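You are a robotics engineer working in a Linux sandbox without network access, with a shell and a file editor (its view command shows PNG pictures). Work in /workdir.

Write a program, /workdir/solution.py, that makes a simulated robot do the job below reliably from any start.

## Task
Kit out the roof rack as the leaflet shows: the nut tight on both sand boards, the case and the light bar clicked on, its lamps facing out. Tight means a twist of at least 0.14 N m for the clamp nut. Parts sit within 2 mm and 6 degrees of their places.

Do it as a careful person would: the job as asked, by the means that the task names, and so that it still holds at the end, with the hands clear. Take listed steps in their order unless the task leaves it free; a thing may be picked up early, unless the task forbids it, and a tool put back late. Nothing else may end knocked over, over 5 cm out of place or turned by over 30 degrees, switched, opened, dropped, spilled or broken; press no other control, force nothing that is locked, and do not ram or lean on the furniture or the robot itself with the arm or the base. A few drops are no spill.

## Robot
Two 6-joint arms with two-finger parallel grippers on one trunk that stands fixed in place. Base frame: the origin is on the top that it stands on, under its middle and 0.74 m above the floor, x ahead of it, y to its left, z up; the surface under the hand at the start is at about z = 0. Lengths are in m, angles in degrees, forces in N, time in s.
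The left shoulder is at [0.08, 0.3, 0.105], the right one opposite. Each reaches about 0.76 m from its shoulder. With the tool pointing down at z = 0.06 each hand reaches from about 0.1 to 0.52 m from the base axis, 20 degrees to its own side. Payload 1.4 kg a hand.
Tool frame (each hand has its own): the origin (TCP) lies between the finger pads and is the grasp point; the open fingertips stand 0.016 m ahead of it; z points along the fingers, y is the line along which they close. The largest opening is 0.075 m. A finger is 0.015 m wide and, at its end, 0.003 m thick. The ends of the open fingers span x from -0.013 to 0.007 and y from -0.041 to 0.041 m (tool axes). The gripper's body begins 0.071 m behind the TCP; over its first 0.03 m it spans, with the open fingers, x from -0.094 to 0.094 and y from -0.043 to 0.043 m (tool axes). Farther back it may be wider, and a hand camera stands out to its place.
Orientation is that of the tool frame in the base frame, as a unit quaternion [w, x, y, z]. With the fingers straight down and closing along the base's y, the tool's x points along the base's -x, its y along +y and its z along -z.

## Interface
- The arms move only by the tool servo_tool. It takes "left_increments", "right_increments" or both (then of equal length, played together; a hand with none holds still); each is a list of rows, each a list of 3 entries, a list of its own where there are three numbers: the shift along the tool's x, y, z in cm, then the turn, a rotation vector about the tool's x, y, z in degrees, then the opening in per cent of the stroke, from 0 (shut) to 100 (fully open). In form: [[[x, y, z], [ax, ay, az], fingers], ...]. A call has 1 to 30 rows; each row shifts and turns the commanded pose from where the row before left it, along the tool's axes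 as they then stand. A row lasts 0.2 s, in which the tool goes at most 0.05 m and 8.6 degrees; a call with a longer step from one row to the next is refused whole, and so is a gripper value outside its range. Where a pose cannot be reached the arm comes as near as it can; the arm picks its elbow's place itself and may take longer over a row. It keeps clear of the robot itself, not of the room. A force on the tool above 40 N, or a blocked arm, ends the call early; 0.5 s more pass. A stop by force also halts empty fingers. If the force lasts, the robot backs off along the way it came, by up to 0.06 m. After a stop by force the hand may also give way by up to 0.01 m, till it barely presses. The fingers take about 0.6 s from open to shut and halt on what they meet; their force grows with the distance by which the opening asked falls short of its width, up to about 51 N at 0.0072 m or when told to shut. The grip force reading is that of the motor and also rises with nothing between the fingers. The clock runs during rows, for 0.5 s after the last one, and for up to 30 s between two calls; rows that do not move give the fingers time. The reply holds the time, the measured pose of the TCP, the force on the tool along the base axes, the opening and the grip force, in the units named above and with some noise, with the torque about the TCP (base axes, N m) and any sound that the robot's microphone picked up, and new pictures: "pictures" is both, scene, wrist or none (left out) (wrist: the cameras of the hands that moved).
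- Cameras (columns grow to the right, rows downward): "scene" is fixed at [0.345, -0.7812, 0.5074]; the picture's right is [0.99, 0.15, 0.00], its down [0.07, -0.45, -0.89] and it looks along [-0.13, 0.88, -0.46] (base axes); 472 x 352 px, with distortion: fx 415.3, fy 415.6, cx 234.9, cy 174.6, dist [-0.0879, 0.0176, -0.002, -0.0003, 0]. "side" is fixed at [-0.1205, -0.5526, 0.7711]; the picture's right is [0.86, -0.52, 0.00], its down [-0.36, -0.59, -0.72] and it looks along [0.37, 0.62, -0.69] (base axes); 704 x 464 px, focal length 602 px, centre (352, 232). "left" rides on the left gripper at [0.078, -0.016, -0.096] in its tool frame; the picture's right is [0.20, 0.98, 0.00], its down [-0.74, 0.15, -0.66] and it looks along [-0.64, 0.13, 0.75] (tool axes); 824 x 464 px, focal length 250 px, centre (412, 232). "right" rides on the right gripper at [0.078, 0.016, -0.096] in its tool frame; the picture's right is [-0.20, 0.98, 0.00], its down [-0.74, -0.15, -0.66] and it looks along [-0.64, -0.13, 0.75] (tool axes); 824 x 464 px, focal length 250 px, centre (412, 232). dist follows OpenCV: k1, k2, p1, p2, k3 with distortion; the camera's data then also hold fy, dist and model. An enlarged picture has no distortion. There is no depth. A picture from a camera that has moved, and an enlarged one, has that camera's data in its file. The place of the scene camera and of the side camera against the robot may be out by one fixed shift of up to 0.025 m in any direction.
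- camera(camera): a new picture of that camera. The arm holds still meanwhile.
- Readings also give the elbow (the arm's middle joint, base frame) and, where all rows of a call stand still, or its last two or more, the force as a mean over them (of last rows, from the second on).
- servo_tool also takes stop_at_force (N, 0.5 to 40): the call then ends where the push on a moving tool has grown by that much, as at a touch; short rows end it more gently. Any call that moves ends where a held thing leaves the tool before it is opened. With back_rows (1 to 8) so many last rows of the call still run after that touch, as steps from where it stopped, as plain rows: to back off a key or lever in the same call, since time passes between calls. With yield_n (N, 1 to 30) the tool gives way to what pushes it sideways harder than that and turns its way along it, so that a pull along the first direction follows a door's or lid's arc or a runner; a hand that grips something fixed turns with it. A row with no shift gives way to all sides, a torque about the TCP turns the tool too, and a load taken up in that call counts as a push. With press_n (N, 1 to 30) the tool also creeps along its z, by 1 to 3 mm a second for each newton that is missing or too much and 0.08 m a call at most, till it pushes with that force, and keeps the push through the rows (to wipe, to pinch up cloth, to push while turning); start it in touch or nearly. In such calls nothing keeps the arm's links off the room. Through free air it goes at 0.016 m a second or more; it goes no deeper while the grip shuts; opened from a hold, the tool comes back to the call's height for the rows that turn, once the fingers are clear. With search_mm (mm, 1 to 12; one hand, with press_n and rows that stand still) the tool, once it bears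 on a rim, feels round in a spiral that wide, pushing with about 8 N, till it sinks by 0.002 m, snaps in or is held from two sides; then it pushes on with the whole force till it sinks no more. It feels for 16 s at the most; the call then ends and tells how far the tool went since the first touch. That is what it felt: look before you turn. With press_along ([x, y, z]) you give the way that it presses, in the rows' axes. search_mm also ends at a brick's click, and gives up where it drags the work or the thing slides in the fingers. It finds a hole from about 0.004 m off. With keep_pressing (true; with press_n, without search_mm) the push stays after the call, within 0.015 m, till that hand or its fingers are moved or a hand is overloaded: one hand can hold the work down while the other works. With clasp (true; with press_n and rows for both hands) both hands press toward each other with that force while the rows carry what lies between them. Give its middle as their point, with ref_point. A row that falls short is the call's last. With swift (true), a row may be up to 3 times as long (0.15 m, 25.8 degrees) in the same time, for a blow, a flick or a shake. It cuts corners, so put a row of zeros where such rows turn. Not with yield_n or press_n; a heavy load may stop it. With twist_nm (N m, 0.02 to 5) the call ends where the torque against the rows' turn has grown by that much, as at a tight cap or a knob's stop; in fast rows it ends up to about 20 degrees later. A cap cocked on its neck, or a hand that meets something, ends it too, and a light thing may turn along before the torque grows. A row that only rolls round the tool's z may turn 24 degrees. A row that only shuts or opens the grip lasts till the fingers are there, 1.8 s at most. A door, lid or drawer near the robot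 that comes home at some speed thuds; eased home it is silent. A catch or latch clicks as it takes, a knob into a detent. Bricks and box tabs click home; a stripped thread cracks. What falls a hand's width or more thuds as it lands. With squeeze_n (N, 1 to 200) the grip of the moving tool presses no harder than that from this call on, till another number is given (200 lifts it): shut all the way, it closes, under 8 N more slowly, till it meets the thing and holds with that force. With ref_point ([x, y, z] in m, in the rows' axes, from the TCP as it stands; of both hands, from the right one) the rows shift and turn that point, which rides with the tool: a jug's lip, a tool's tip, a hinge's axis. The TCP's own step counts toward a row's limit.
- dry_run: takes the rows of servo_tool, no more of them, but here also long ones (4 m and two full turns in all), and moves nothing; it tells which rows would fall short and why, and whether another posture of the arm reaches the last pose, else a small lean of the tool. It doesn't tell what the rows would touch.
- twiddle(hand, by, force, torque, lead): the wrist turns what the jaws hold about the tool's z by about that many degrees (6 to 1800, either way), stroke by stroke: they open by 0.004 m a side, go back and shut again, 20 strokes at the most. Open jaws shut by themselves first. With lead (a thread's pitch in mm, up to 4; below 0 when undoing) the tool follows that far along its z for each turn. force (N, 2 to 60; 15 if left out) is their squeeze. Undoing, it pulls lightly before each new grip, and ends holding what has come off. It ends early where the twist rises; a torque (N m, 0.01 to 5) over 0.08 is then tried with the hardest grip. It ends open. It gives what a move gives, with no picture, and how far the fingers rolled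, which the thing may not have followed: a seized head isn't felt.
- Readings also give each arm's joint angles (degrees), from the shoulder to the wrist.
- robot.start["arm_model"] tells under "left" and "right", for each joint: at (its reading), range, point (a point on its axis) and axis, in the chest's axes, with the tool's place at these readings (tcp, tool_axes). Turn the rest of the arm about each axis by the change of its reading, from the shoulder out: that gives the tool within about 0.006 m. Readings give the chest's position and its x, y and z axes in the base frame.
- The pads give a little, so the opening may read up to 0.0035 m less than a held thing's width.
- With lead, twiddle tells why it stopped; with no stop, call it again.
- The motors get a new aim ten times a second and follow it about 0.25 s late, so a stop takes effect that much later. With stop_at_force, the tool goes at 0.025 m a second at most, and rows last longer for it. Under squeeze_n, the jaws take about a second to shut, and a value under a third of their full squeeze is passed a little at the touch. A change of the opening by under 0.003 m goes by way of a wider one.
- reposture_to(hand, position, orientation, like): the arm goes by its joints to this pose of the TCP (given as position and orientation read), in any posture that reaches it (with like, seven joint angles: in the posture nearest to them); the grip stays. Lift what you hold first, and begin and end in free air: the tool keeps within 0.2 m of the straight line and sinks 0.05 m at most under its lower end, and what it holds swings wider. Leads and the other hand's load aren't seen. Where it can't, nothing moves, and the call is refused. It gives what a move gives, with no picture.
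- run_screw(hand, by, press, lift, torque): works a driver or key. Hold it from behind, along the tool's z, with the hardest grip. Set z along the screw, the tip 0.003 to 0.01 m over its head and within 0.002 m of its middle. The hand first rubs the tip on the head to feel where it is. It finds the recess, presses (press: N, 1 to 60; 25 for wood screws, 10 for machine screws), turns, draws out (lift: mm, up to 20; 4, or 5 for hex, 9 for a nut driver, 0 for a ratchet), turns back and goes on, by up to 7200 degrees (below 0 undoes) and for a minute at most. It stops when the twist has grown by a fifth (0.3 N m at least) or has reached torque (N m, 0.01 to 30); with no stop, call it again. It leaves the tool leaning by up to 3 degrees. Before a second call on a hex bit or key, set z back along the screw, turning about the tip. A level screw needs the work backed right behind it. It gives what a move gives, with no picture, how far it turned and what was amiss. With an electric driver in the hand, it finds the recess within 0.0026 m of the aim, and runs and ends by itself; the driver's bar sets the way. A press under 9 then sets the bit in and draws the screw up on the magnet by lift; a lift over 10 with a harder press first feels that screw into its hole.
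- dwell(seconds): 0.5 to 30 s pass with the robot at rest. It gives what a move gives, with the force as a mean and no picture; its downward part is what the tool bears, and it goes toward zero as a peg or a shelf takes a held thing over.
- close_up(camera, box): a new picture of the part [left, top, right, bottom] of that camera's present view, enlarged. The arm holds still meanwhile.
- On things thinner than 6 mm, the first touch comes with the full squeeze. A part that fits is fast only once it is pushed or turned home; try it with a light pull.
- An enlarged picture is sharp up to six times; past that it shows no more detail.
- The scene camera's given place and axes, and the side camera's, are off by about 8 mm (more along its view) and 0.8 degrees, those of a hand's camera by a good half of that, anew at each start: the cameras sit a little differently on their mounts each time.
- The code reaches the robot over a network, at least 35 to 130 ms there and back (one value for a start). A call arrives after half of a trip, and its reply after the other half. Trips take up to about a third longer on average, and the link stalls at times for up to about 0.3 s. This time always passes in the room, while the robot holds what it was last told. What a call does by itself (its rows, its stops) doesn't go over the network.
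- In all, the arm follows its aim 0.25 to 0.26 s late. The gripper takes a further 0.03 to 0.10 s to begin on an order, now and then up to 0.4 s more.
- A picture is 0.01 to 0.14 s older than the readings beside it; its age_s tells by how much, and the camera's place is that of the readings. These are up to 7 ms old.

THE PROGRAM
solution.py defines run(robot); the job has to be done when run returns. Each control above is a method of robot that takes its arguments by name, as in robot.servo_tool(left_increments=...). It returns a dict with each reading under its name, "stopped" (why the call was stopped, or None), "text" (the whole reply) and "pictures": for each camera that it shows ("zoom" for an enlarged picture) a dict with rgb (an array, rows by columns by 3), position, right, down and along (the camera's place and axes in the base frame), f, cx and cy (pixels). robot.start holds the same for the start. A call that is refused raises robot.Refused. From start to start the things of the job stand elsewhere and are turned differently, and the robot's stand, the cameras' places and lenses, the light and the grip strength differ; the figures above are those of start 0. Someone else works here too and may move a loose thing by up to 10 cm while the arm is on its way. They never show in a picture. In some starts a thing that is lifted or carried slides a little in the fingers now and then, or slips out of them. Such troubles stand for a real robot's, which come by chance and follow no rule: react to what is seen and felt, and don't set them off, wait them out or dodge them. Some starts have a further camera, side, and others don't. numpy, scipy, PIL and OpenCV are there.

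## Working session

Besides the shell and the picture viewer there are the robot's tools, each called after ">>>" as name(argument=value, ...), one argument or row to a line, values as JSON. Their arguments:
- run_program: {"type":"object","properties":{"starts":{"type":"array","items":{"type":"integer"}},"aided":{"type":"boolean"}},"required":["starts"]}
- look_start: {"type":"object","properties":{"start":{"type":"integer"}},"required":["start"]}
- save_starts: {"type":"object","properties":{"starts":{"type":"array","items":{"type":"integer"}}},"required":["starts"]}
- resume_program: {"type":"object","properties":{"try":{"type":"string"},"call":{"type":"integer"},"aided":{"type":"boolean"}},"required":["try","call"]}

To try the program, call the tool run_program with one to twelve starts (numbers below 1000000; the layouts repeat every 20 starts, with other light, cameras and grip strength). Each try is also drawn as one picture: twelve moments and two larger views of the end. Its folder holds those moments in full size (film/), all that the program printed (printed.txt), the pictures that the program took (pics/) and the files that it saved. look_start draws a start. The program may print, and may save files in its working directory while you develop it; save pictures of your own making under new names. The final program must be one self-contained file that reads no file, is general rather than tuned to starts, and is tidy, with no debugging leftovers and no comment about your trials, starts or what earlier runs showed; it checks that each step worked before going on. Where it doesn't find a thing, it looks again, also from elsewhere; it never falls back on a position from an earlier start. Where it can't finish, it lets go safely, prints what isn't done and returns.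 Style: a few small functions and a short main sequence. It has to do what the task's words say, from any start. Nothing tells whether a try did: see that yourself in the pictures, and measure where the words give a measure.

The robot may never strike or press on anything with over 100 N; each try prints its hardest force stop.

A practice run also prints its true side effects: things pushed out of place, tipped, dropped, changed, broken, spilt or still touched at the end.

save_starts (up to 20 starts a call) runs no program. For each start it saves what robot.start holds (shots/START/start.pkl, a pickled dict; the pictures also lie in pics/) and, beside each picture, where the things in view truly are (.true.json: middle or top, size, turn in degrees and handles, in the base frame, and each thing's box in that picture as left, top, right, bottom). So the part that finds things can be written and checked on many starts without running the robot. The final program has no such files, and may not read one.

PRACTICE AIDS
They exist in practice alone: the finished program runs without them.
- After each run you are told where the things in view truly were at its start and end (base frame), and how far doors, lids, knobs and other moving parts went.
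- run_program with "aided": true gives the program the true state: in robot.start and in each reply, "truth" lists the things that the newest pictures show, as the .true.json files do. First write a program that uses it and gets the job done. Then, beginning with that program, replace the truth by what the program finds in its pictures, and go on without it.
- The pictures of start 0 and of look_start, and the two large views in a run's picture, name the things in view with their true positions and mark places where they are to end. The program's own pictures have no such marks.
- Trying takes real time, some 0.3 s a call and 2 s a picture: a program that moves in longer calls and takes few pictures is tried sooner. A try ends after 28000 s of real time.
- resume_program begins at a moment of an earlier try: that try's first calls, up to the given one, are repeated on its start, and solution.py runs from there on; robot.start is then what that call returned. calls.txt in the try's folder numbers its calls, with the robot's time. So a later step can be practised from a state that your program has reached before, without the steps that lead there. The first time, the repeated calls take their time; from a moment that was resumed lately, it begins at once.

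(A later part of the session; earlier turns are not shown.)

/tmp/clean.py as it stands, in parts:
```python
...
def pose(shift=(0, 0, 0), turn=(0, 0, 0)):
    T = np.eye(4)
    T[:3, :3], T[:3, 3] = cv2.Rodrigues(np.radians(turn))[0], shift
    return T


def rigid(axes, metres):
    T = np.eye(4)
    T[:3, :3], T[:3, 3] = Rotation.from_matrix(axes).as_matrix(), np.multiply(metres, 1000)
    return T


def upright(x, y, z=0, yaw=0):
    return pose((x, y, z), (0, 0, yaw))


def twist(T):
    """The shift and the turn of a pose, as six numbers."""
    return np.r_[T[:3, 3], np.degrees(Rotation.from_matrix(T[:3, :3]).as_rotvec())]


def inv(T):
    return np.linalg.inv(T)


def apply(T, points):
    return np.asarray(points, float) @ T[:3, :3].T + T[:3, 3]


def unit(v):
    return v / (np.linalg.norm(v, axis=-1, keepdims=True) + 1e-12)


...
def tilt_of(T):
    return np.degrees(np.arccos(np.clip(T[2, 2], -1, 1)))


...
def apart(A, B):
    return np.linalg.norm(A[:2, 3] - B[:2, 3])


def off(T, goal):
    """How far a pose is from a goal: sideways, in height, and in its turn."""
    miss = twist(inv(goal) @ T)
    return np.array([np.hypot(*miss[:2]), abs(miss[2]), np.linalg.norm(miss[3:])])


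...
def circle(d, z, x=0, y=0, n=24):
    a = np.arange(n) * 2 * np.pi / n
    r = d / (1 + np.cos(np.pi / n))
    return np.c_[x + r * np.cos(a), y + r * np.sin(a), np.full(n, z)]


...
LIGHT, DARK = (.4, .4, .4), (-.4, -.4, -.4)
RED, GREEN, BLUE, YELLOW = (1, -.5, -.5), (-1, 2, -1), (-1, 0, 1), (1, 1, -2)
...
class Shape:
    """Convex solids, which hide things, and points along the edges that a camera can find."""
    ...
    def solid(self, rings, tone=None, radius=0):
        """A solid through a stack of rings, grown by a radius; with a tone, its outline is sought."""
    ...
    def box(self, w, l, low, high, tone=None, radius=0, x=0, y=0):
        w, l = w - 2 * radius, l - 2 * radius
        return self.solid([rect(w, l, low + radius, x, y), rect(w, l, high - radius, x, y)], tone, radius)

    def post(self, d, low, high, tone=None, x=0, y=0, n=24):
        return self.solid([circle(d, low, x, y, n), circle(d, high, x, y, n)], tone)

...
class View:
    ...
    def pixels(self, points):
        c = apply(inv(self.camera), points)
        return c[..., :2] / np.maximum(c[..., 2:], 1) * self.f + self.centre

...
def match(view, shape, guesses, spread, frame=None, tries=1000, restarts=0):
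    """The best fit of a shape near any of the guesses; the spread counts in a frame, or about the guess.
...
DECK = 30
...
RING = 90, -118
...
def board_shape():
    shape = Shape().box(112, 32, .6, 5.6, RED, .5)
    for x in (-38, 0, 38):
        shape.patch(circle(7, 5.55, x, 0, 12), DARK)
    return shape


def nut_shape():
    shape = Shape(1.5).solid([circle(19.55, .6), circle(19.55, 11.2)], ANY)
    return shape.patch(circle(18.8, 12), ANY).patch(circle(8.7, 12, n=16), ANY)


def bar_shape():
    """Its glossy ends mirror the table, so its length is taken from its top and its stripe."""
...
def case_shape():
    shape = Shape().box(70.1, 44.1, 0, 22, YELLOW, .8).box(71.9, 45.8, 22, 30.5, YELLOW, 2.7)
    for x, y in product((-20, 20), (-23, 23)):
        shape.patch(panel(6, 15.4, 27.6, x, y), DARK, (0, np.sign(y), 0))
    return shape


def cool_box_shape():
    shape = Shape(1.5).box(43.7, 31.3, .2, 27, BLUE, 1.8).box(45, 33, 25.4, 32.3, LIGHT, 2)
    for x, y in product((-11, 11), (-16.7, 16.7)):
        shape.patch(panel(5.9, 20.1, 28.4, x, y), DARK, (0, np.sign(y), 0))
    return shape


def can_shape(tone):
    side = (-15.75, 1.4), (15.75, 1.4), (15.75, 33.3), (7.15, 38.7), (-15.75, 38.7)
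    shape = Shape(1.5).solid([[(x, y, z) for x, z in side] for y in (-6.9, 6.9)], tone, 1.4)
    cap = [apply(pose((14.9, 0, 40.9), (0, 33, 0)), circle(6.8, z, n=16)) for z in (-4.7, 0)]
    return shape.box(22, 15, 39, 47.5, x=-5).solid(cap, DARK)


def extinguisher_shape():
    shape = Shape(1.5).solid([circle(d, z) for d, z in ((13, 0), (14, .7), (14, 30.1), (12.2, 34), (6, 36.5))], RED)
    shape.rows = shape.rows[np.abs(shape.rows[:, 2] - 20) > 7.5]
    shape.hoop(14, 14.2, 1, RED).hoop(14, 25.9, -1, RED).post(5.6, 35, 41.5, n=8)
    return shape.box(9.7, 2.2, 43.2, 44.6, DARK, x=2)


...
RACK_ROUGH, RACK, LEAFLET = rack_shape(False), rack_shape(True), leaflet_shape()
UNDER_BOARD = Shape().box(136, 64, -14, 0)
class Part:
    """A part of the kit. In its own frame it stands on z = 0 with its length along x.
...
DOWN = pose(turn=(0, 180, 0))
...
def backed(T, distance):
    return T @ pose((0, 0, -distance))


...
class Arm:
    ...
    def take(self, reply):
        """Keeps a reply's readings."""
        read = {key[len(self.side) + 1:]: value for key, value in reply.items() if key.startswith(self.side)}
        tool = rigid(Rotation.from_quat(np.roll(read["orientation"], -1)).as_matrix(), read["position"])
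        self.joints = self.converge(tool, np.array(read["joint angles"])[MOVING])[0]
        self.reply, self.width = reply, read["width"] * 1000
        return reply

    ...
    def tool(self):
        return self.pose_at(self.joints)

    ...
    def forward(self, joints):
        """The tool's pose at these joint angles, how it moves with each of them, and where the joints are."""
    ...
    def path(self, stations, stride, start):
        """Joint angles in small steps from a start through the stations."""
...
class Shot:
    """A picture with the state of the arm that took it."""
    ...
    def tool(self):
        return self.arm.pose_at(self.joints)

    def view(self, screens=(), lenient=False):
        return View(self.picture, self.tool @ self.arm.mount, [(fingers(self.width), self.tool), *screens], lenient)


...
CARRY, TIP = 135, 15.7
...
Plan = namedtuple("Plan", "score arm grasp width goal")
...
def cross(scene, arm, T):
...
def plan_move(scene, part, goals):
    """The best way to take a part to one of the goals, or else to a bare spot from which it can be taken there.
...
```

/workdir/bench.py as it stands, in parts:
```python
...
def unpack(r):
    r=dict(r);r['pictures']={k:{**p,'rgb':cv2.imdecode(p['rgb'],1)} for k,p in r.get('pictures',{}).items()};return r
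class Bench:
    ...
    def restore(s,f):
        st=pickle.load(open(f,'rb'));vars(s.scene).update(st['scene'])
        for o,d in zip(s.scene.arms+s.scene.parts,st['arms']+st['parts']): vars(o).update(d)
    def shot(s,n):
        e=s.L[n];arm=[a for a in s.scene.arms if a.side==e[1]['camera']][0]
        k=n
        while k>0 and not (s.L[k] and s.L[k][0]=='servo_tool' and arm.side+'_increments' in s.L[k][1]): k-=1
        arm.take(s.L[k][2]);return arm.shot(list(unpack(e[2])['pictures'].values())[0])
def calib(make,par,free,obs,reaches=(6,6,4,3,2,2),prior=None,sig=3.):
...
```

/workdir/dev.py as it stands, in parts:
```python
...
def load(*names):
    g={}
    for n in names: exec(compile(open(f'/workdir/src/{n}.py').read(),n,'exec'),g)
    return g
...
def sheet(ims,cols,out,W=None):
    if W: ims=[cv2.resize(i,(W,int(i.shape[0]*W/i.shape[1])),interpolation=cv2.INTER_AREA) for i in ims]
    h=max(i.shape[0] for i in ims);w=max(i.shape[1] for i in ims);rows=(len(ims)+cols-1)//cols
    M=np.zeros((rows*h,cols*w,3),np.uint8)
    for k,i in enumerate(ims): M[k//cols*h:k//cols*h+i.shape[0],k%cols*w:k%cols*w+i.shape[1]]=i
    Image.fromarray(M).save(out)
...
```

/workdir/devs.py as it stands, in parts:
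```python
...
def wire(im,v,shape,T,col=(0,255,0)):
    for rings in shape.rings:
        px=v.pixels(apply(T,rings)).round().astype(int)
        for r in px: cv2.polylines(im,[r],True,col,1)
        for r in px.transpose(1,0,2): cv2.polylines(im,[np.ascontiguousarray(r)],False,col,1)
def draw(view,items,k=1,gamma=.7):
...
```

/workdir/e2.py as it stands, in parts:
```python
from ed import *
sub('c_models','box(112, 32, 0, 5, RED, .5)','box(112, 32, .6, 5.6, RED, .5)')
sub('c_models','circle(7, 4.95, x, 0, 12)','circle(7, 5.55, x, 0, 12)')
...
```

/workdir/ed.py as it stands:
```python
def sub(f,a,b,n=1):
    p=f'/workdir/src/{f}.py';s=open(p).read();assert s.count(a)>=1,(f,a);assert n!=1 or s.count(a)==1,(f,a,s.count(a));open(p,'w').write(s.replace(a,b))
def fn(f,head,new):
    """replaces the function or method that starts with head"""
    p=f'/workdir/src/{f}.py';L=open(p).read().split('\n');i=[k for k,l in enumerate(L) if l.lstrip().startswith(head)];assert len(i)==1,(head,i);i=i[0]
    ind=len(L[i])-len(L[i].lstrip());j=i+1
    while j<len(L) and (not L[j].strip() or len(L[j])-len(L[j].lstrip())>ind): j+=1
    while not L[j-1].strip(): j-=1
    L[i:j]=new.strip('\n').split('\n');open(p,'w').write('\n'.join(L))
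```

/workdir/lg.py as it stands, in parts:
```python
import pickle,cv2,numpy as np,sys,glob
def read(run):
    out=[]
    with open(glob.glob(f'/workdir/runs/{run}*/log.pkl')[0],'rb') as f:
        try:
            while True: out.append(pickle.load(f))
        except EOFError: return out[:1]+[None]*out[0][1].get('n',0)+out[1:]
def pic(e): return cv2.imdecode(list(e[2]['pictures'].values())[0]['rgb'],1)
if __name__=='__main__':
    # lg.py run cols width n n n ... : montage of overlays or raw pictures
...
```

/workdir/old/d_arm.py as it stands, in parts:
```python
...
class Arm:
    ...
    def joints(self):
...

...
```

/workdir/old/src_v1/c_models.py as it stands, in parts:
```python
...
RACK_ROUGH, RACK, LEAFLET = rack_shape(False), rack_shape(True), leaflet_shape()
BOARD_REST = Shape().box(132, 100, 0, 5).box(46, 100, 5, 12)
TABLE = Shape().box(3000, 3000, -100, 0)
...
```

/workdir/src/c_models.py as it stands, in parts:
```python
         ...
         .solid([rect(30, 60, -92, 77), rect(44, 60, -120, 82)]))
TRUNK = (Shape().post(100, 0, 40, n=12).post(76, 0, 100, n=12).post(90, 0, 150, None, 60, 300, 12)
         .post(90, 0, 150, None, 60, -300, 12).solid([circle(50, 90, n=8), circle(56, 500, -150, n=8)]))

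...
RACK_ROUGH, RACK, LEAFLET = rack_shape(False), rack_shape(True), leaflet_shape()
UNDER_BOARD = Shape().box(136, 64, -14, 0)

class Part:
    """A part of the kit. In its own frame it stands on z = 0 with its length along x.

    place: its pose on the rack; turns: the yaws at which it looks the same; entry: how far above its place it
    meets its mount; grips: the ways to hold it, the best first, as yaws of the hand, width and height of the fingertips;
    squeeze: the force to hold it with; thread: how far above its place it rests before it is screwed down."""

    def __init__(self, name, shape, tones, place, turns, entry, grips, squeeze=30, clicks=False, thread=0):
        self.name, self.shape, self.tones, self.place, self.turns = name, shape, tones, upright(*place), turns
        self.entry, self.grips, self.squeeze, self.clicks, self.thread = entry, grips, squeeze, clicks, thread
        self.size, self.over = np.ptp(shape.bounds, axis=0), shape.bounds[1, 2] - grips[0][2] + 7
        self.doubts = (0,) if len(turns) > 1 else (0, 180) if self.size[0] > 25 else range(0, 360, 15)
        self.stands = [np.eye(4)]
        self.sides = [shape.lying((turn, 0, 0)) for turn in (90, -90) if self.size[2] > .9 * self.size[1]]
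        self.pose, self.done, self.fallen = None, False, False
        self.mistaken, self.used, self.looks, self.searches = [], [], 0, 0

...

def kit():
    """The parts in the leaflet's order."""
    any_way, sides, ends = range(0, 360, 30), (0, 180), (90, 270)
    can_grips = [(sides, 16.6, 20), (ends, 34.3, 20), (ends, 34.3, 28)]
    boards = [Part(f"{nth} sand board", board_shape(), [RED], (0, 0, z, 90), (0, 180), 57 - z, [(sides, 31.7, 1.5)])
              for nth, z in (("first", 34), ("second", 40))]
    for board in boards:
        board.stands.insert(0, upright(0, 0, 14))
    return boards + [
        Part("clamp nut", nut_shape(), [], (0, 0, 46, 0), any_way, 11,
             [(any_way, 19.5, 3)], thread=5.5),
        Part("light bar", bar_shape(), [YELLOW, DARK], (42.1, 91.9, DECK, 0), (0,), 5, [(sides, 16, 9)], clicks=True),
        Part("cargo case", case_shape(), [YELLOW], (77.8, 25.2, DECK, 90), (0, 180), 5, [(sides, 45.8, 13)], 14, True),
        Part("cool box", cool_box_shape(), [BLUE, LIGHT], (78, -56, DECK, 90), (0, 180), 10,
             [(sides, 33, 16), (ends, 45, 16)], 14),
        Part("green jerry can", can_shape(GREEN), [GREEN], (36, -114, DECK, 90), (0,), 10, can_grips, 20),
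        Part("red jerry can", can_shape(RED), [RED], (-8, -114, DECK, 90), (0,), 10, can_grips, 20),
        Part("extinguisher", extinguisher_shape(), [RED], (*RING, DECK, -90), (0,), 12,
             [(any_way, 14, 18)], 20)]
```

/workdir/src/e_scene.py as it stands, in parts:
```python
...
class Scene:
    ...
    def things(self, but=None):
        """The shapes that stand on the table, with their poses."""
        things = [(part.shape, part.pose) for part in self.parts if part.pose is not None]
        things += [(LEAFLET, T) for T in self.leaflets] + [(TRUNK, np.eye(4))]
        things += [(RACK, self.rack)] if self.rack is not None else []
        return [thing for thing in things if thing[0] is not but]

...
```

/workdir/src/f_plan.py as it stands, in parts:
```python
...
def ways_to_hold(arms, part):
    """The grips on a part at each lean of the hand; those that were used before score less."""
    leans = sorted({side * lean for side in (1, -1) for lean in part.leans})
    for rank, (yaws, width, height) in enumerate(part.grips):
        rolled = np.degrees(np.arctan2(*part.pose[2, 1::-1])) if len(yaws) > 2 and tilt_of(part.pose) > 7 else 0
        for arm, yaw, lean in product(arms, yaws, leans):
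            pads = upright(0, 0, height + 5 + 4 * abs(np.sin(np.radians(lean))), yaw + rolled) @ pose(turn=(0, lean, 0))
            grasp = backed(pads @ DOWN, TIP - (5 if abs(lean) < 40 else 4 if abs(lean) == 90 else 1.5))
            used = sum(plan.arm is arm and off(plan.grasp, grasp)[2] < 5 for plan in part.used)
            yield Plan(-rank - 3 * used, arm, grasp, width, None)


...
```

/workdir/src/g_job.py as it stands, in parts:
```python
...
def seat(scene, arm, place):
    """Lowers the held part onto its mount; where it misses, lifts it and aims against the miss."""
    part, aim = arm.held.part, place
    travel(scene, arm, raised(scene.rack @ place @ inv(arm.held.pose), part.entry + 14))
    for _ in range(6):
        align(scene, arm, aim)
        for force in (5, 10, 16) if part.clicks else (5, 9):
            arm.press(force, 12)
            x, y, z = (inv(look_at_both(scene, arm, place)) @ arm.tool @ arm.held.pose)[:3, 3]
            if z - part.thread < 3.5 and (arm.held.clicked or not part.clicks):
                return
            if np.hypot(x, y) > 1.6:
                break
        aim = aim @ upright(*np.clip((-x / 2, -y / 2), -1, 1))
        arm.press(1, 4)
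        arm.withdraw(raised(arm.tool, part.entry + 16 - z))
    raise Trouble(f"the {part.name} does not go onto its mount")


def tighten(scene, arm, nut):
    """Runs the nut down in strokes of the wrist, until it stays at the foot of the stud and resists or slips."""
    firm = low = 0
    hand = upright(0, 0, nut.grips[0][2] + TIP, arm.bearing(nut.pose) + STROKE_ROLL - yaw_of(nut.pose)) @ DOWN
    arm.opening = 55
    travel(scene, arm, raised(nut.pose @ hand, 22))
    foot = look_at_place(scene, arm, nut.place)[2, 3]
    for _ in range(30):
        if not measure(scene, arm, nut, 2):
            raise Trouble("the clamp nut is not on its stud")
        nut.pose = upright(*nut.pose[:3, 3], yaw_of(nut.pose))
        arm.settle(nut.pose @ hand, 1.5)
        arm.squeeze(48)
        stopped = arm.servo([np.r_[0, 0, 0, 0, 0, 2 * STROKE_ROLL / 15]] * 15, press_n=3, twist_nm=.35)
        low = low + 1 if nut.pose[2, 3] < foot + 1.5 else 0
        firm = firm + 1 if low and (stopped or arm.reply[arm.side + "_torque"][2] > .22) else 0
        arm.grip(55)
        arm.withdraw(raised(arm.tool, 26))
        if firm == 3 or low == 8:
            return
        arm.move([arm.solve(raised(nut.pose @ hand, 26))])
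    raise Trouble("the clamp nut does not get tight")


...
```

```bash
cd /workdir; python3 - <<'E'
s=open('bench.py').read()
s=s.replace("""        st=pickle.load(open(f,'rb'));vars(s.scene).update(st['scene'])
""","""        st=pickle.load(open(f,'rb'));vars(s.scene).update(st['scene']);s.scene.board_rest=[(UNDER_BOARD,T) for T in st.get('board_rest',[])]
""")
s=s.replace("""        while k>0 and not (s.L[k] and s.L[k][0]=='servo_tool' and arm.side+'_increments' in s.L[k][1]): k-=1
        arm.take(s.L[k][2]);return arm.shot(list(unpack(e[2])['pictures'].values())[0])""","""        while k>0 and not (s.L[k] and (s.L[k][0]=='dwell' or s.L[k][0]=='servo_tool' and arm.side+'_increments' in s.L[k][1])): k-=1
        arm.take(s.L[k][2]);return Shot(arm,arm.joints,round(arm.width),list(unpack(e[2])['pictures'].values())[0])""")
open('bench.py','w').write(s)
E
cat > t61.py <<'E'
from bench import *
def upper(arm,j):
    _,J,P=arm.forward(j+arm.offsets);z=unit(P[2]-P[1]);y=J[3:,1];return rigid(np.c_[np.cross(y,z),y,z],P[1]/1000)
cand=[]
for d in sorted(glob.glob('runs/028_start*')):
    run=os.path.basename(d);snap=sorted(int(f.split('_')[-1][:-4]) for f in glob.glob(d+'/snap_*'))[0];B=Bench(run,snap)
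    for n,e in enumerate(B.L):
        if e and e[0]=='camera':
            k=n-1;arm=[a for a in B.scene.arms if a.side==e[1]['camera']][0];arm.take(B.L[k][2]);U=upper(arm,arm.joints);C=arm.tool@arm.mount
            c=apply(inv(C),apply(U,[(0,0,30)]))[0]
            if c[2]>0 and abs(c[0]/c[2])<1.5 and abs(c[1]/c[2])<1.1: cand.append((run,n,round(np.linalg.norm(c)),arm.joints.round(),snap))
for c in cand: print(c)
pickle.dump(cand,open('/tmp/cand.pkl','wb'))
E
python3 t61.py | sort -t, -k3 -n | head -40
```

```text
('028_start84', 449, 73, array([  9., -29., 133.,  78.,  88.,  11.]), 85)
('028_start84', 544, 74, array([  9., -29., 133.,  78.,  88.,  11.]), 85)
('028_start81', 472, 75, array([ -3., -30., 132.,  75.,  88.,   9.]), 82)
('028_start84', 443, 76, array([ 10., -28., 132.,  79.,  88.,  12.]), 85)
('028_start84', 538, 78, array([ 10., -29., 132.,  79.,  87.,  13.]), 85)
('028_start88', 515, 99, array([  7., -32., 129.,  83.,  87.,  19.]), 84)
('028_start98', 552, 145, array([ 33., -27., 128.,  81.,  88.,  48.]), 82)
('028_start81', 31, 288, array([-49., -24., 108.,  81.,  86.,  97.]), 82)
('028_start82', 33, 293, array([-50., -24., 108.,  81.,  86.,  96.]), 84)
('028_start83', 62, 293, array([-49., -24., 108.,  81.,  86.,  96.]), 83)
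('028_start82', 385, 295, array([-37., -24., 108.,  86.,  86.,  96.]), 84)
('028_start84', 64, 295, array([-49., -24., 108.,  81.,  87.,  97.]), 85)
('028_start89', 31, 295, array([-49., -24., 107.,  82.,  86.,  96.]), 83)
('028_start82', 293, 296, array([-54., -24., 108.,  86.,  86.,  97.]), 84)
('028_start85', 64, 296, array([-49., -24., 107.,  81.,  86.,  96.]), 84)
('028_start89', 62, 296, array([-49., -24., 108.,  82.,  87.,  97.]), 83)
('028_start96', 32, 296, array([-49., -24., 108.,  81.,  87.,  96.]), 84)
('028_start99', 64, 296, array([-49., -24., 108.,  82.,  86.,  96.]), 84)
('028_start84', 578, 297, array([-37., -24., 108.,  83.,  85.,  98.]), 85)
('028_start84', 662, 297, array([-58., -24., 108.,  83.,  85.,  97.]), 85)
('028_start98', 62, 297, array([-49., -24., 107.,  81.,  86.,  96.]), 82)
('028_start83', 233, 298, array([-52., -25., 108.,  80.,  84.,  97.]), 83)
('028_start84', 33, 298, array([-49., -24., 108.,  81.,  87.,  97.]), 85)
('028_start84', 482, 298, array([-54., -24., 108.,  83.,  85.,  98.]), 85)
('028_start88', 33, 298, array([-49., -24., 107.,  81.,  86.,  96.]), 84)
('028_start98', 31, 298, array([-49., -24., 107.,  81.,  87.,  97.]), 82)
('028_start83', 319, 299, array([-35., -24., 108.,  80.,  84.,  97.]), 83)
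('028_start83', 485, 299, array([-42., -24., 108.,  80.,  84.,  96.]), 83)
('028_start86', 32, 299, array([-49., -24., 107.,  81.,  87.,  97.]), 85)
('028_start87', 32, 299, array([-49., -24., 108.,  82.,  86.,  96.]), 86)
('028_start81', 19, 300, array([ 33., -16., 102.,  79.,  87.,  88.]), 82)
('028_start81', 62, 300, array([-49., -24., 108.,  81.,  87.,  97.]), 82)
('028_start83', 285, 300, array([-37., -24., 108.,  83.,  84.,  96.]), 83)
('028_start83', 372, 300, array([-58., -25., 109.,  83.,  84.,  97.]), 83)
('028_start83', 454, 300, array([-44., -24., 109.,  83.,  84.,  96.]), 83)
('028_start85', 32, 300, array([-49., -24., 108.,  81.,  86.,  97.]), 84)
('028_start83', 202, 301, array([-53., -24., 108.,  83.,  85.,  97.]), 83)
('028_start83', 403, 301, array([-55., -24., 108.,  80.,  84.,  97.]), 83)
('028_start84', 611, 301, array([-34., -24., 108.,  80.,  85.,  97.]), 85)
('028_start87', 65, 301, array([-49., -24., 107.,  82.,  87.,  97.]), 86)
```

```bash
cd /workdir; cat > t62.py <<'E'
from bench import *
ims=[]
for run,n,snap in (('028_start84',443,85),('028_start81',472,82),('028_start88',515,84),('028_start98',552,82)):
    B=Bench(run,snap);s=B.shot(n);v=s.view();im=draw(v,[]);arm=s.arm
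    C=v.camera[:3,3];print(run,'cam',C,'radius',np.linalg.norm(C[:2]-arm.base),'tcp r',np.linalg.norm(s.tool[:2,3]-arm.base),s.tool[2,3],arm.base)
    for r,z,col in((45,56,(0,255,0)),(45,140,(255,0,0)),(60,140,(0,0,255)),(60,105,(0,255,255))):
        P=circle(2*r,z,*arm.base,60);c=apply(inv(v.camera),P);px=v.pixels(P[c[:,2]>5]).round().astype(int)
        for p in px: cv2.circle(im,tuple(int(x) for x in p),3,col,-1)
    ims.append(im)
sheet(ims,2,'pics/a.png',800)
E
python3 t62.py
```

```text
028_start84 cam [  77.5 -258.9  194.7] radius 44.68440000894016 tcp r 101.89011375040093 99.11390768687004 [  60. -300.]
028_start81 cam [  88.3 -264.6  192.8] radius 45.25896489934711 tcp r 98.97523366695282 100.38106224486535 [  59.9 -299.9]
028_start88 cam [  65.9 -241.5  210.6] radius 58.66637962289009 tcp r 91.51252769186443 116.5925387973558 [  60.1 -299.9]
028_start98 cam [ 78.4 174.3 208.1] radius 127.1633687953883 tcp r 128.14765246778387 113.85006061448398 [ 59.9 300.1]
```

View /workdir/pics/a.png

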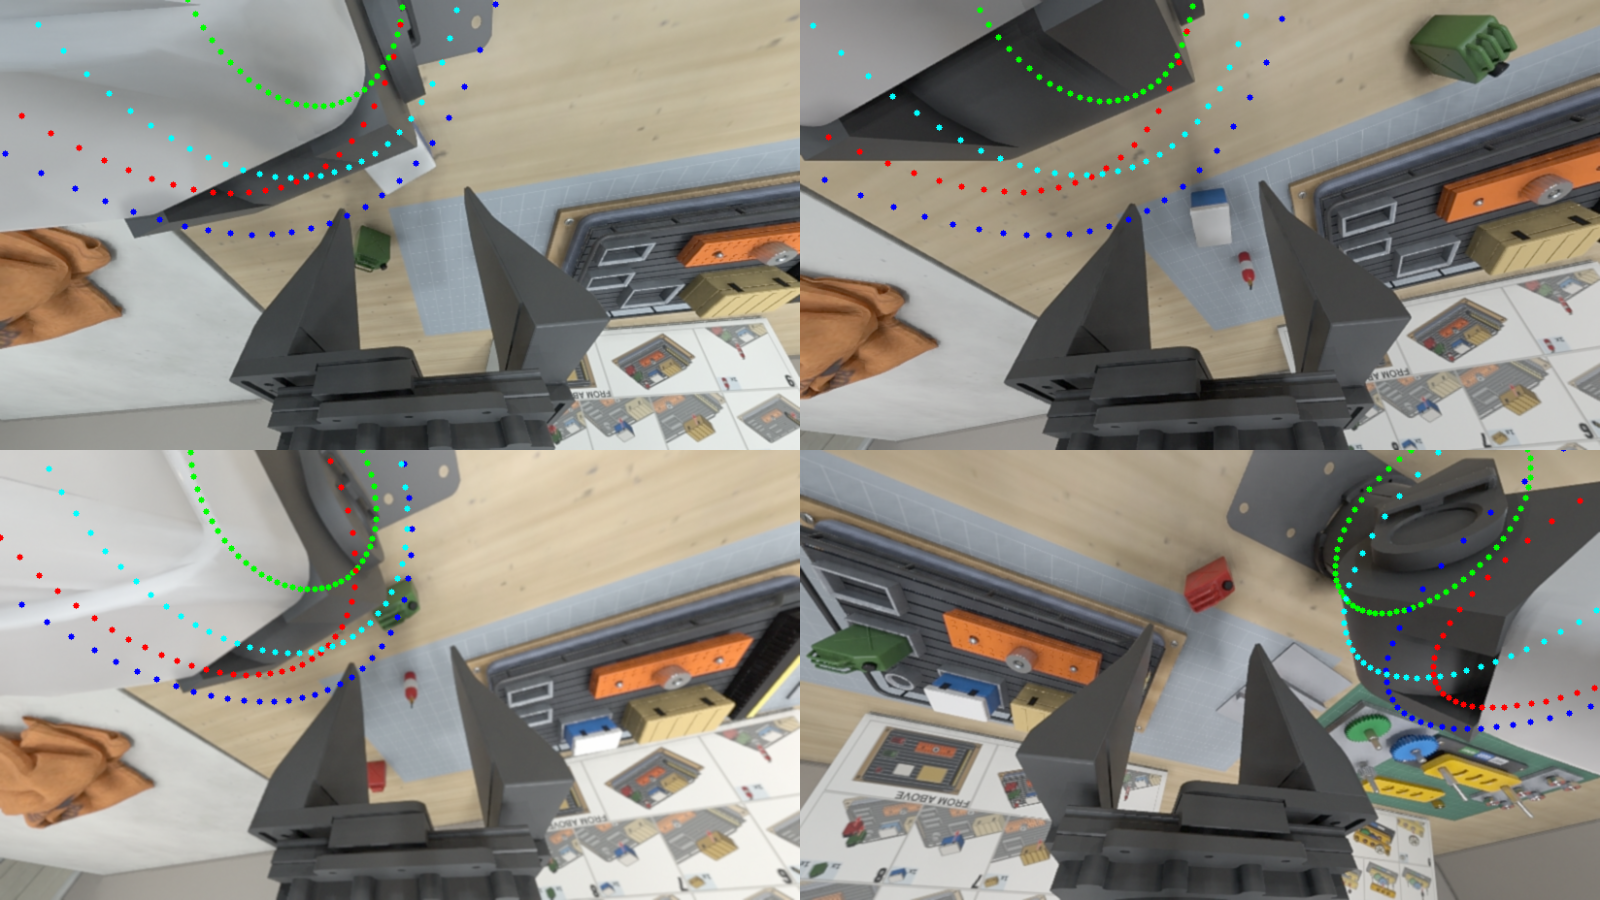

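```bash
cd /workdir; cat > t63.py <<'E'
from bench import *
import re
ims=[]
R=Shape().box(132,50,-14,-11).box(8,50,-11,0,x=-22).box(8,50,-11,0,x=22)
for run in ('028_start88','028_start89','028_start96'):
    d=glob.glob(f'runs/{run}')[0];L=open(d+'/log.txt').read().split('\n')
    i=[k for k,l in enumerate(L) if 'MOUNT second' in l][0];snap=int(re.match(r'\[(\d+)',L[i])[1]);B=Bench(run,snap)
    for l in [l for l in L[i:] if 'measure share' in l][:2]:
        n=int(re.match(r'\[(\d+)',l)[1]);T=pose(*np.array(re.findall(r'\[([^\]|]*)\]',l)[-1].split(),float).reshape(2,3))
        v=B.shot(n).view();im=draw(v,[]);wire(im,v,R,T);ims.append(im)
sheet(ims,2,'pics/a.png',800)
E
python3 t63.py
```

```text
(no output)
```

View /workdir/pics/a.png

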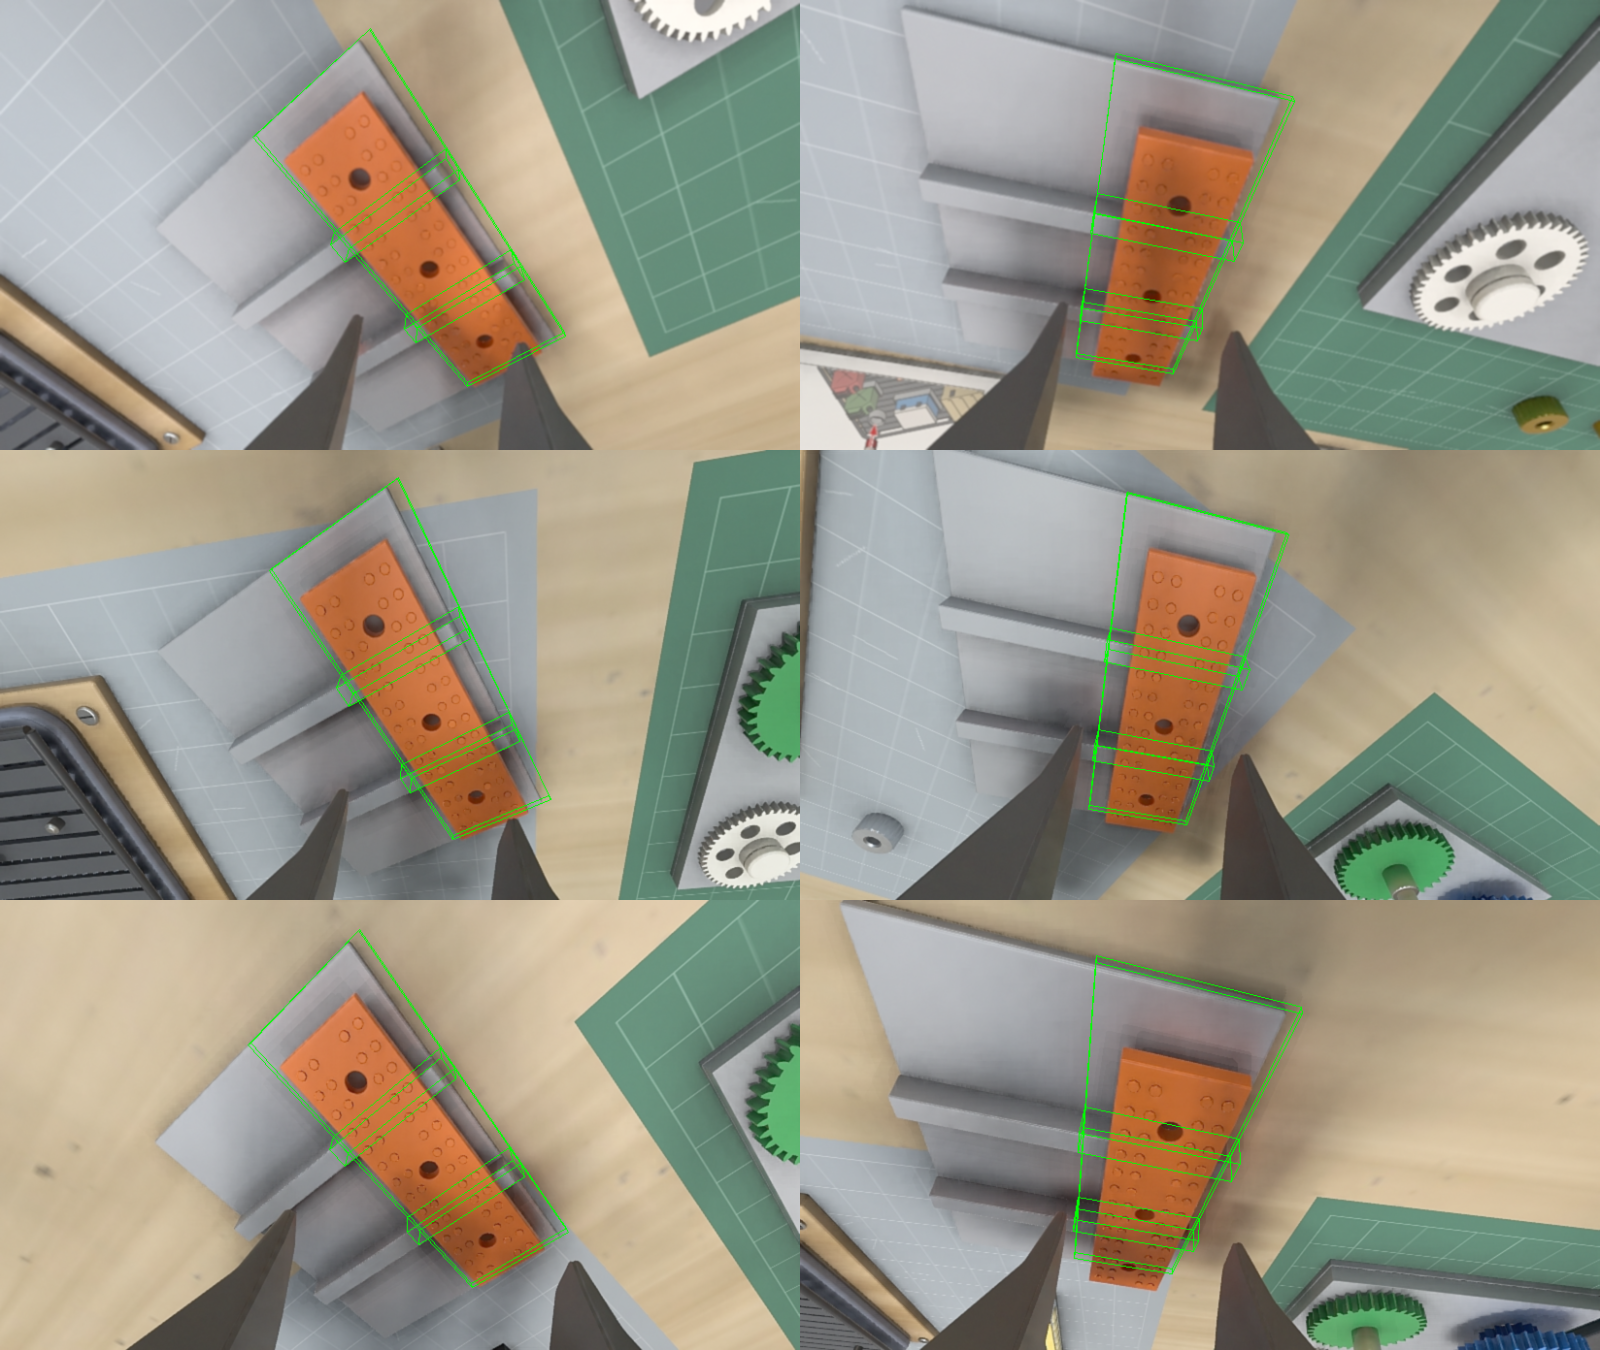

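```bash
cd /workdir; cp -r src old/src_028; cat > e4.py <<'E'
from ed import *
sub('c_models','UNDER_BOARD = Shape().box(136, 64, -14, 0)','BOARD_REST = Shape().box(136, 64, -14, -11).box(8, 64, -11, 0, x=-21).box(8, 64, -11, 0, x=21)\nGrip = namedtuple("Grip", "yaws width height along merit", defaults=(0, 0))')
sub('c_models','''TRUNK = (Shape().post(100, 0, 40, n=12).post(76, 0, 100, n=12).post(90, 0, 150, None, 60, 300, 12)
         .post(90, 0, 150, None, 60, -300, 12).solid([circle(50, 90, n=8), circle(56, 500, -150, n=8)]))''',
'''TRUNK = (Shape().post(100, 0, 40, n=12).post(76, 0, 100, n=12).solid([circle(50, 90, n=8), circle(56, 500, -150, n=8)])
         .solid([circle(84, 0, 60, 300, 12), circle(112, 150, 60, 300, 12)])
         .solid([circle(84, 0, 60, -300, 12), circle(112, 150, 60, -300, 12)]))''')
sub('c_models','''meets its mount; grips: the ways to hold it, the best first, as yaws of the hand, width and height of the fingertips;
    squeeze:''','''meets its mount; grips: the ways to hold it, with the height of the fingertips and their place along it;
    squeeze:''')
sub('c_models','grips[0][2] + 7','grips[0].height + 7')
fn('c_models','def kit','''
def kit():
    """The parts in the leaflet's order."""
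    any_way, sides, ends = range(0, 360, 30), (0, 180), (90, 270)
    can_grips = [Grip(sides, 16.6, 20), Grip(ends, 34.3, 20, merit=-1), Grip(ends, 34.3, 28, merit=-2)]
    board_grips = [Grip(sides, 31.7, -3, merit=10), *(Grip(sides, 31.7, 1.5, x, -abs(x) / 10) for x in (0, -19, 19))]
    boards = [Part(f"{nth} sand board", board_shape(), [RED], (0, 0, z, 90), (0, 180), 57 - z, board_grips)
              for nth, z in (("first", 34), ("second", 40))]
    for board in boards:
        board.stands.insert(0, upright(0, 0, 14))
    return boards + [
        Part("clamp nut", nut_shape(), [], (0, 0, 46, 0), any_way, 11, [Grip(any_way, 19.5, 3)], thread=5.5),
        Part("light bar", bar_shape(), [YELLOW, DARK], (42.1, 91.9, DECK, 0), (0,), 5, [Grip(sides, 16, 9)], 30, True),
        Part("cargo case", case_shape(), [YELLOW], (77.8, 25.2, DECK, 90), (0, 180), 5, [Grip(sides, 45.8, 13)], 14, True),
        Part("cool box", cool_box_shape(), [BLUE, LIGHT], (78, -56, DECK, 90), (0, 180), 10,
             [Grip(sides, 33, 16), Grip(ends, 45, 16, merit=-1)], 14),
        Part("green jerry can", can_shape(GREEN), [GREEN], (36, -114, DECK, 90), (0,), 10, can_grips, 20),
        Part("red jerry can", can_shape(RED), [RED], (-8, -114, DECK, 90), (0,), 10, can_grips, 20),
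        Part("extinguisher", extinguisher_shape(), [RED], (*RING, DECK, -90), (0,), 12, [Grip(any_way, 14, 18)], 20)]
''')
sub('f_plan','''    for rank, (yaws, width, height) in enumerate(part.grips):''','''    for yaws, width, height, along, merit in part.grips:''')
sub('f_plan','''            pads = upright(0, 0, height + 5 + 4 * abs(np.sin(np.radians(lean))), yaw + rolled) @ pose(turn=(0, lean, 0))
            grasp = backed(pads @ DOWN, TIP - (5 if abs(lean) < 40 else 4 if abs(lean) == 90 else 1.5))
            used = sum(plan.arm is arm and off(plan.grasp, grasp)[2] < 5 for plan in part.used)
            yield Plan(-rank - 3 * used, arm, grasp, width, None)''','''            pads = upright(along, 0, height + 5 + 4 * abs(np.sin(np.radians(lean))), yaw + rolled)
            reach = TIP - (5 if abs(lean) < 40 else 4 if abs(lean) == 90 else 1.5)
            grasp = backed(pads @ pose(turn=(0, lean, 0)) @ DOWN, reach)
            used = sum(plan.arm is arm and off(plan.grasp, grasp).max() < 4 for plan in part.used)
            yield Plan(merit - 3 * used, arm, grasp, width, None)''')
sub('e_scene','''        things += [(LEAFLET''','''        things += [(BOARD_REST, board.pose) for board in self.parts[:2]
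                   if board.pose is not None and abs(board.pose[2, 3] - 14) < 7 and tilt_of(board.pose) < 5]
        things += [(LEAFLET''')
sub('g_job','UNDER_BOARD','BOARD_REST');sub('z_dev','UNDER_BOARD','BOARD_REST')
sub('g_job','nut.grips[0][2]','nut.grips[0].height')
sub('g_job','''            if z - part.thread < 3.5 and (arm.held.clicked or not part.clicks):''','''            tips_below = -apply(inv(arm.held.pose), (0, 0, TIP))[2]
            if z - part.thread < max(3.5, tips_below + 2) and (arm.held.clicked or not part.clicks):''')
E
python3 e4.py; sed -i 's/UNDER_BOARD/BOARD_REST/' bench.py; cat > t64.py <<'E'
from bench import *
import re
for d in sorted(glob.glob('runs/028_start*')):
    run=os.path.basename(d);L=open(d+'/log.txt').read().split('\n');B=None
    for l in L:
        if '#### MOUNT' in l: n=int(re.match(r'\[(\d+)',l)[1])
        if 'PLAN' in l and 'board' in l:
            if B is None: B=Bench(run,n)
            else: B.restore(f'{d}/snap_{n}.pkl')
            part=[p for p in B.scene.parts if p.name in l][0];T=pose(*np.array(re.findall(r'\[([^\]|]*)\]',l)[0].split(),float).reshape(2,3))
            if part.pose is not None and apart(part.pose,T)>30 and not part.fallen: B.scene.parts[1].pose=part.pose
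            part.pose=T;t=time.time()
            p=plan_move(B.scene,part,[B.scene.rack@x for x in part.places])
            print(run,n,part.name,twist(T),'old',l.split('] ')[2][:5],'new',round(p.score,1),p.arm and (p.arm.side,twist(p.grasp@DOWN),p.goal[:3,3]),round(time.time()-t,1))
            if '-inf' in l: break
E
python3 t64.py
```

```text
028_start81 82 first sand board [363.8 187.9  10.6   1.   -1.1  23.2] old 23.4  new 28.5 ('left', array([ -2.2,   0. ,  13.3,   0. , -12. ,   0. ]), array([286.7, -69.9,  34. ])) 2.8
028_start81 127 second sand board [386.5 134.6  11.1   1.4  -1.4  23.2] old 20.8  new 30.7 ('left', array([ -2.2,   0. ,  13.3,   0. , -12. ,   0. ]), array([286.7, -69.9,  40. ])) 2.9
028_start81 148 second sand board [325.6  -4.5  35.4 -20.5   2.  -11.1] old -6.8  new -6.9 ('left', array([ -9.7,   0. ,  19.6,   0. , -43. ,   0. ]), array([286.7, -69.9,  40. ])) 32.8
028_start82 84 first sand board [274.2 195.5  12.3  -0.1  -0.3 174.1] old 25.0  new 30.1 ('left', array([  0. ,  -0. ,  12.7,   0. ,  -0. , 180. ]), array([202.4,  27.6,  34. ])) 2.1
028_start82 139 second sand board [280.1 253.2  12.5   0.3   0.1 173.9] old 22.0  new 31.8 ('left', array([  0. ,  -0. ,  12.7,   0. ,  -0. , 180. ]), array([202.4,  27.6,  40. ])) 1.4
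028_start83 83 first sand board [265.  254.2  11.5   0.4  -0.2  11.2] old 25.7  new 30.8 ('left', array([-0. ,  0. , 12.7,  0. , -0. ,  0. ]), array([291.1,  39.2,  34. ])) 3.0
028_start83 102 first sand board [260.7 255.4   9.9   3.   -2.   13.3] old 23.5  new 28.8 ('left', array([-0. ,  0. , 12.7,  0. , -0. ,  0. ]), array([291.1,  39.2,  34. ])) 2.6
028_start83 143 second sand board [253.8 312.4  11.3   0.1  -0.5  11.2] old 22.8  new 32.6 ('left', array([-0. ,  0. , 12.7,  0. , -0. ,  0. ]), array([291.1,  39.2,  40. ])) 1.8
028_start83 161 second sand board [260.9 107.5  13.9   0.2  -0.2  90.9] old -inf  new -inf None 3.2
028_start84 85 first sand board [267.9 241.2  11.2   0.   -1.  161.9] old 25.8  new 30.5 ('left', array([  0. ,  -0. ,  12.7,   0. ,  -0. , 180. ]), array([289.8,  39.9,  34. ])) 1.9
028_start84 130 second sand board [285.3 297.1  11.1   0.2  -1.6 161.8] old 22.9  new 32.7 ('left', array([  0. ,  -0. ,  12.7,   0. ,  -0. , 180. ]), array([289.8,  39.9,  40. ])) 1.9
028_start85 84 first sand board [167.8 -43.1  14.2  -0.9   0.3 157.1] old 24.8  new 29.8 ('right', array([  0. ,  -0. ,  12.7,   0. ,  -0. , 180. ]), array([ 290.5, -262.7,   34. ])) 5.9
028_start85 127 second sand board [146.1 -97.2  14.1  -0.4  -0.5 157.2] old 22.4  new 31.8 ('right', array([  0. ,  -0. ,  12.7,   0. ,  -0. , 180. ]), array([ 290.5, -262.7,   40. ])) 5.6
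028_start86 85 first sand board [331.5 209.9  10.   -2.   -0.6 169.5] old 23.6  new 26.4 ('left', array([  0. ,  -0. ,  12.7,   0. ,  -0. , 180. ]), array([305.9,  31.5,  34. ])) 2.2
028_start86 128 second sand board [339.2 267.8  11.2   0.6  -1.2 168.6] old 21.3  new 31.1 ('left', array([  2.2,  -0. ,  13.3,  18.8,  -0. , 179. ]), array([305.9,  31.5,  40. ])) 2.0
028_start87 86 first sand board [190.6 115.5  12.2   0.1  -0.1 167.7] old 25.3  new 29.7 ('right', array([  0. ,  -0. ,  12.7,   0. ,  -0. , 180. ]), array([288.2, -64.9,  34. ])) 7.2
028_start87 108 first sand board [317.3 -68.3  28.6   0.3  -0.3  90.3] old -inf  new 16.7 ('right', array([19. ,  0. , 17.2,  0. , -0. ,  0. ]), array([288.2, -64.9,  34. ])) 2.4
028_start88 84 first sand board [393.8 160.    7.2   1.2  -1.9   4.4] old 23.5  new 27.5 ('left', array([ -2.2,   0. ,  13.3,   0. , -12. ,   0. ]), array([288.9, -65.1,  34. ])) 3.0
028_start88 127 second sand board [389.4 219.3   9.1   0.2  -0.3   3.7] old 21.4  new 31.1 ('left', array([ -2.2,   0. ,  13.3,   0. , -12. ,   0. ]), array([288.9, -65.1,  40. ])) 2.0
028_start89 83 first sand board [288.  233.5  11.5   0.3  -0.4  22.2] old 25.6  new 30.3 ('left', array([-0. ,  0. , 12.7,  0. , -0. ,  0. ]), array([289.5,  35.9,  34. ])) 3.2
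028_start89 125 second sand board [266.1 288.1  11.6   0.1  -0.2  22. ] old 22.7  new 32.5 ('left', array([-0. ,  0. , 12.7,  0. , -0. ,  0. ]), array([289.5,  35.9,  40. ])) 2.0
028_start96 84 first sand board [213.2  92.   11.7   0.    0.2 172.5] old 25.3  new 29.9 ('right', array([-0. ,  0. , 12.7,  0. , -0. ,  0. ]), array([ 297.5, -124.3,   34. ])) 6.7
028_start96 135 second sand board [220.1 150.1  11.4   0.1   0.  172.2] old 19.6  new 29.6 ('left', array([  4. ,  -0. ,  13.4,  34.3,  -0. , 176.7]), array([ 297.5, -124.3,   40. ])) 4.1
028_start98 82 first sand board [240.6 324.2  13.4   0.1  -0.4 169.1] old 19.2  new 23.4 ('left', array([  0. ,  -0. ,  12.7,   0. ,  -0. , 180. ]), array([249.3,  87.1,  34. ])) 1.5
028_start98 131 second sand board [252.4 381.7  13.3   0.1  -0.4 169.1] old 23.2  new 32.8 ('left', array([  0. ,  -0. ,  12.7,   0. ,  -0. , 180. ]), array([249.3,  87.1,  40. ])) 2.1
028_start99 84 first sand board [392.8  50.   12.3   0.3  -0.2 171.2] old 21.4  new 26.7 ('right', array([  2.2,  -0. ,  13.3,  18.8,  -0. , 179. ]), array([ 300.3, -163.2,   34. ])) 4.6
028_start99 125 second sand board [402.  107.3  12.1  -0.1   0.1 171.1] old 14.8  new 25.5 ('left', array([  4. ,  -0. ,  13.4,  34.3,  -0. , 176.7]), array([ 300.3, -163.2,   40. ])) 3.8
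```

```bash
cd /workdir; sed -n '/^\[161/,$p' runs/028_start83/log.txt | grep -v "CALL dry" | cut -c1-170 | head -50; ls runs/028_start83 | grep ov_ | tail -22 | tr '\n' ' '
```

```text
[161|795s]    CALL servo_tool {} t 258.7 [([0.2884, 0.0298, 0.0901], [1.5, -3.0, 1.1], 0.0, -35.9)] | stopped: stopped in row 1 (left hand): the held thing left the tool;
[161|795s]   ! travel the left arm was stopped: stopped in row 1 (left hand): the held thing left the tool; the commanded pose is now the measured one
[161|795s]   ! inspect the left arm was stopped: stopped in row 1 (left hand): the held thing left the tool; the commanded pose is now the measured one
[161|795s]   ! find the left arm was stopped: stopped in row 1 (left hand): the held thing left the tool; the commanded pose is now the measured one
[161|795s] #### MOUNT second sand board
[166|818s]    measure share 0.49 n 21 seen 0.31 [299.9  40.4  30.6  -3.2  23.    0.5] False
[166|818s]  = inspect 
[171|865s]    measure share 0.54 n 43 seen 0.51 [295.8  40.2  30.4  -1.2   4.8   0.3] False
[171|865s]  = inspect 
[284|1108s]    CALL dwell {'seconds': 0.7} t 453.3 [] | stopped: None | 
[299|1131s]    CALL dwell {'seconds': 0.7} t 471.6 [] | stopped: None | 
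[323|1171s]    CALL dwell {'seconds': 0.7} t 504.4 [] | stopped: None | 
[353|1236s]    CALL dwell {'seconds': 0.7} t 554.3 [] | stopped: None | 
[510|1538s]    measure share 0.77 n 42 seen 0.33 [259.3 107.5  13.4  -0.2   0.2  91.1] True
[512|1547s]    rack share 0.80 n 454 seen 0.63
[512|1547s]  = inspect left
[512|1551s] PLAN second sand board [260.9 107.5  13.9   0.2  -0.2  90.9] -inf None
[512|1551s] #### MOUNT second sand board
[517|1578s]    measure share 0.93 n 62 seen 0.43 [257.3 104.5  11.6  -3.6   2.3  90.7] True
[519|1585s]    rack share 0.84 n 476 seen 0.42
[519|1585s]  = inspect left
[519|1586s] PLAN second sand board [259.1 102.8  13.3  -3.8   2.3  90.5] -inf None
[519|1586s] #### MOUNT second sand board
[524|1606s]    measure share 0.80 n 64 seen 0.49 [254.1 106.5  12.5  -0.   -1.8  91.1] True
[526|1612s]    rack share 0.88 n 368 seen 0.39
[526|1612s]  = inspect left
[526|1613s] PLAN second sand board [256.7 106.   14.    0.2  -1.9  91.3] -inf None
[526|1613s] #### MOUNT second sand board
[531|1634s]    measure share 0.77 n 40 seen 0.31 [258.4 106.1  13.5   0.   -0.2  90.5] True
[533|1643s]    rack share 0.82 n 442 seen 0.59
[533|1643s]  = inspect left
[533|1644s] PLAN second sand board [261.2 106.9  13.8   0.3  -0.6  90.8] -inf None
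[533|1644s] #### MOUNT second sand board
[538|1668s]    measure share 0.93 n 62 seen 0.43 [257.8 104.3  11.7  -3.2   1.9  90.8] True
[540|1674s]    rack share 0.85 n 485 seen 0.42
[540|1674s]  = inspect left
[540|1675s] PLAN second sand board [259.2 102.5  13.3  -3.5   2.   90.6] -inf None
[540|1675s] #### MOUNT second sand board
[545|1692s]    measure share 0.82 n 65 seen 0.49 [254.1 106.3  12.5  -0.   -2.   91.1] True
[547|1698s]    rack share 0.87 n 364 seen 0.39
[547|1698s]  = inspect left
[547|1699s] PLAN second sand board [256.6 106.   14.3   0.3  -2.1  91.4] -inf None
[547|1699s] #### MOUNT second sand board
[552|1725s]    measure share 0.73 n 49 seen 0.41 [257.5 107.1  13.9  -2.1   2.6  90. ] True
[554|1733s]    rack share 0.82 n 443 seen 0.60
[554|1733s]  = inspect left
[554|1734s] PLAN second sand board [260.4 107.8  14.4  -1.8   2.1  90.2] -inf None
[554|1734s] #### MOUNT second sand board
[559|1755s]    measure share 0.93 n 61 seen 0.43 [257.3 104.6  12.   -4.    2.5  90.7] True
[561|1759s]    rack share 0.85 n 482 seen 0.42
ov_0148_measure.jpg ov_0151_measure.jpg ov_0154_measure.jpg ov_0159_load.jpg ov_0166_measure.jpg ov_0171_measure.jpg ov_0510_measure.jpg ov_0512_rack.jpg ov_0517_measure.jpg ov_0519_rack.jpg ov_0524_measure.jpg ov_0526_rack.jpg ov_0531_measure.jpg ov_0533_rack.jpg ov_0538_measure.jpg ov_0540_rack.jpg ov_0545_measure.jpg ov_0547_rack.jpg ov_0552_measure.jpg ov_0554_rack.jpg ov_0559_measure.jpg ov_0561_rack.jpg 
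```

```bash
cd /workdir; python3 lg.py 028_start83 2 800 164r 166 169r 171 510 517
```

```text
(no output)
```

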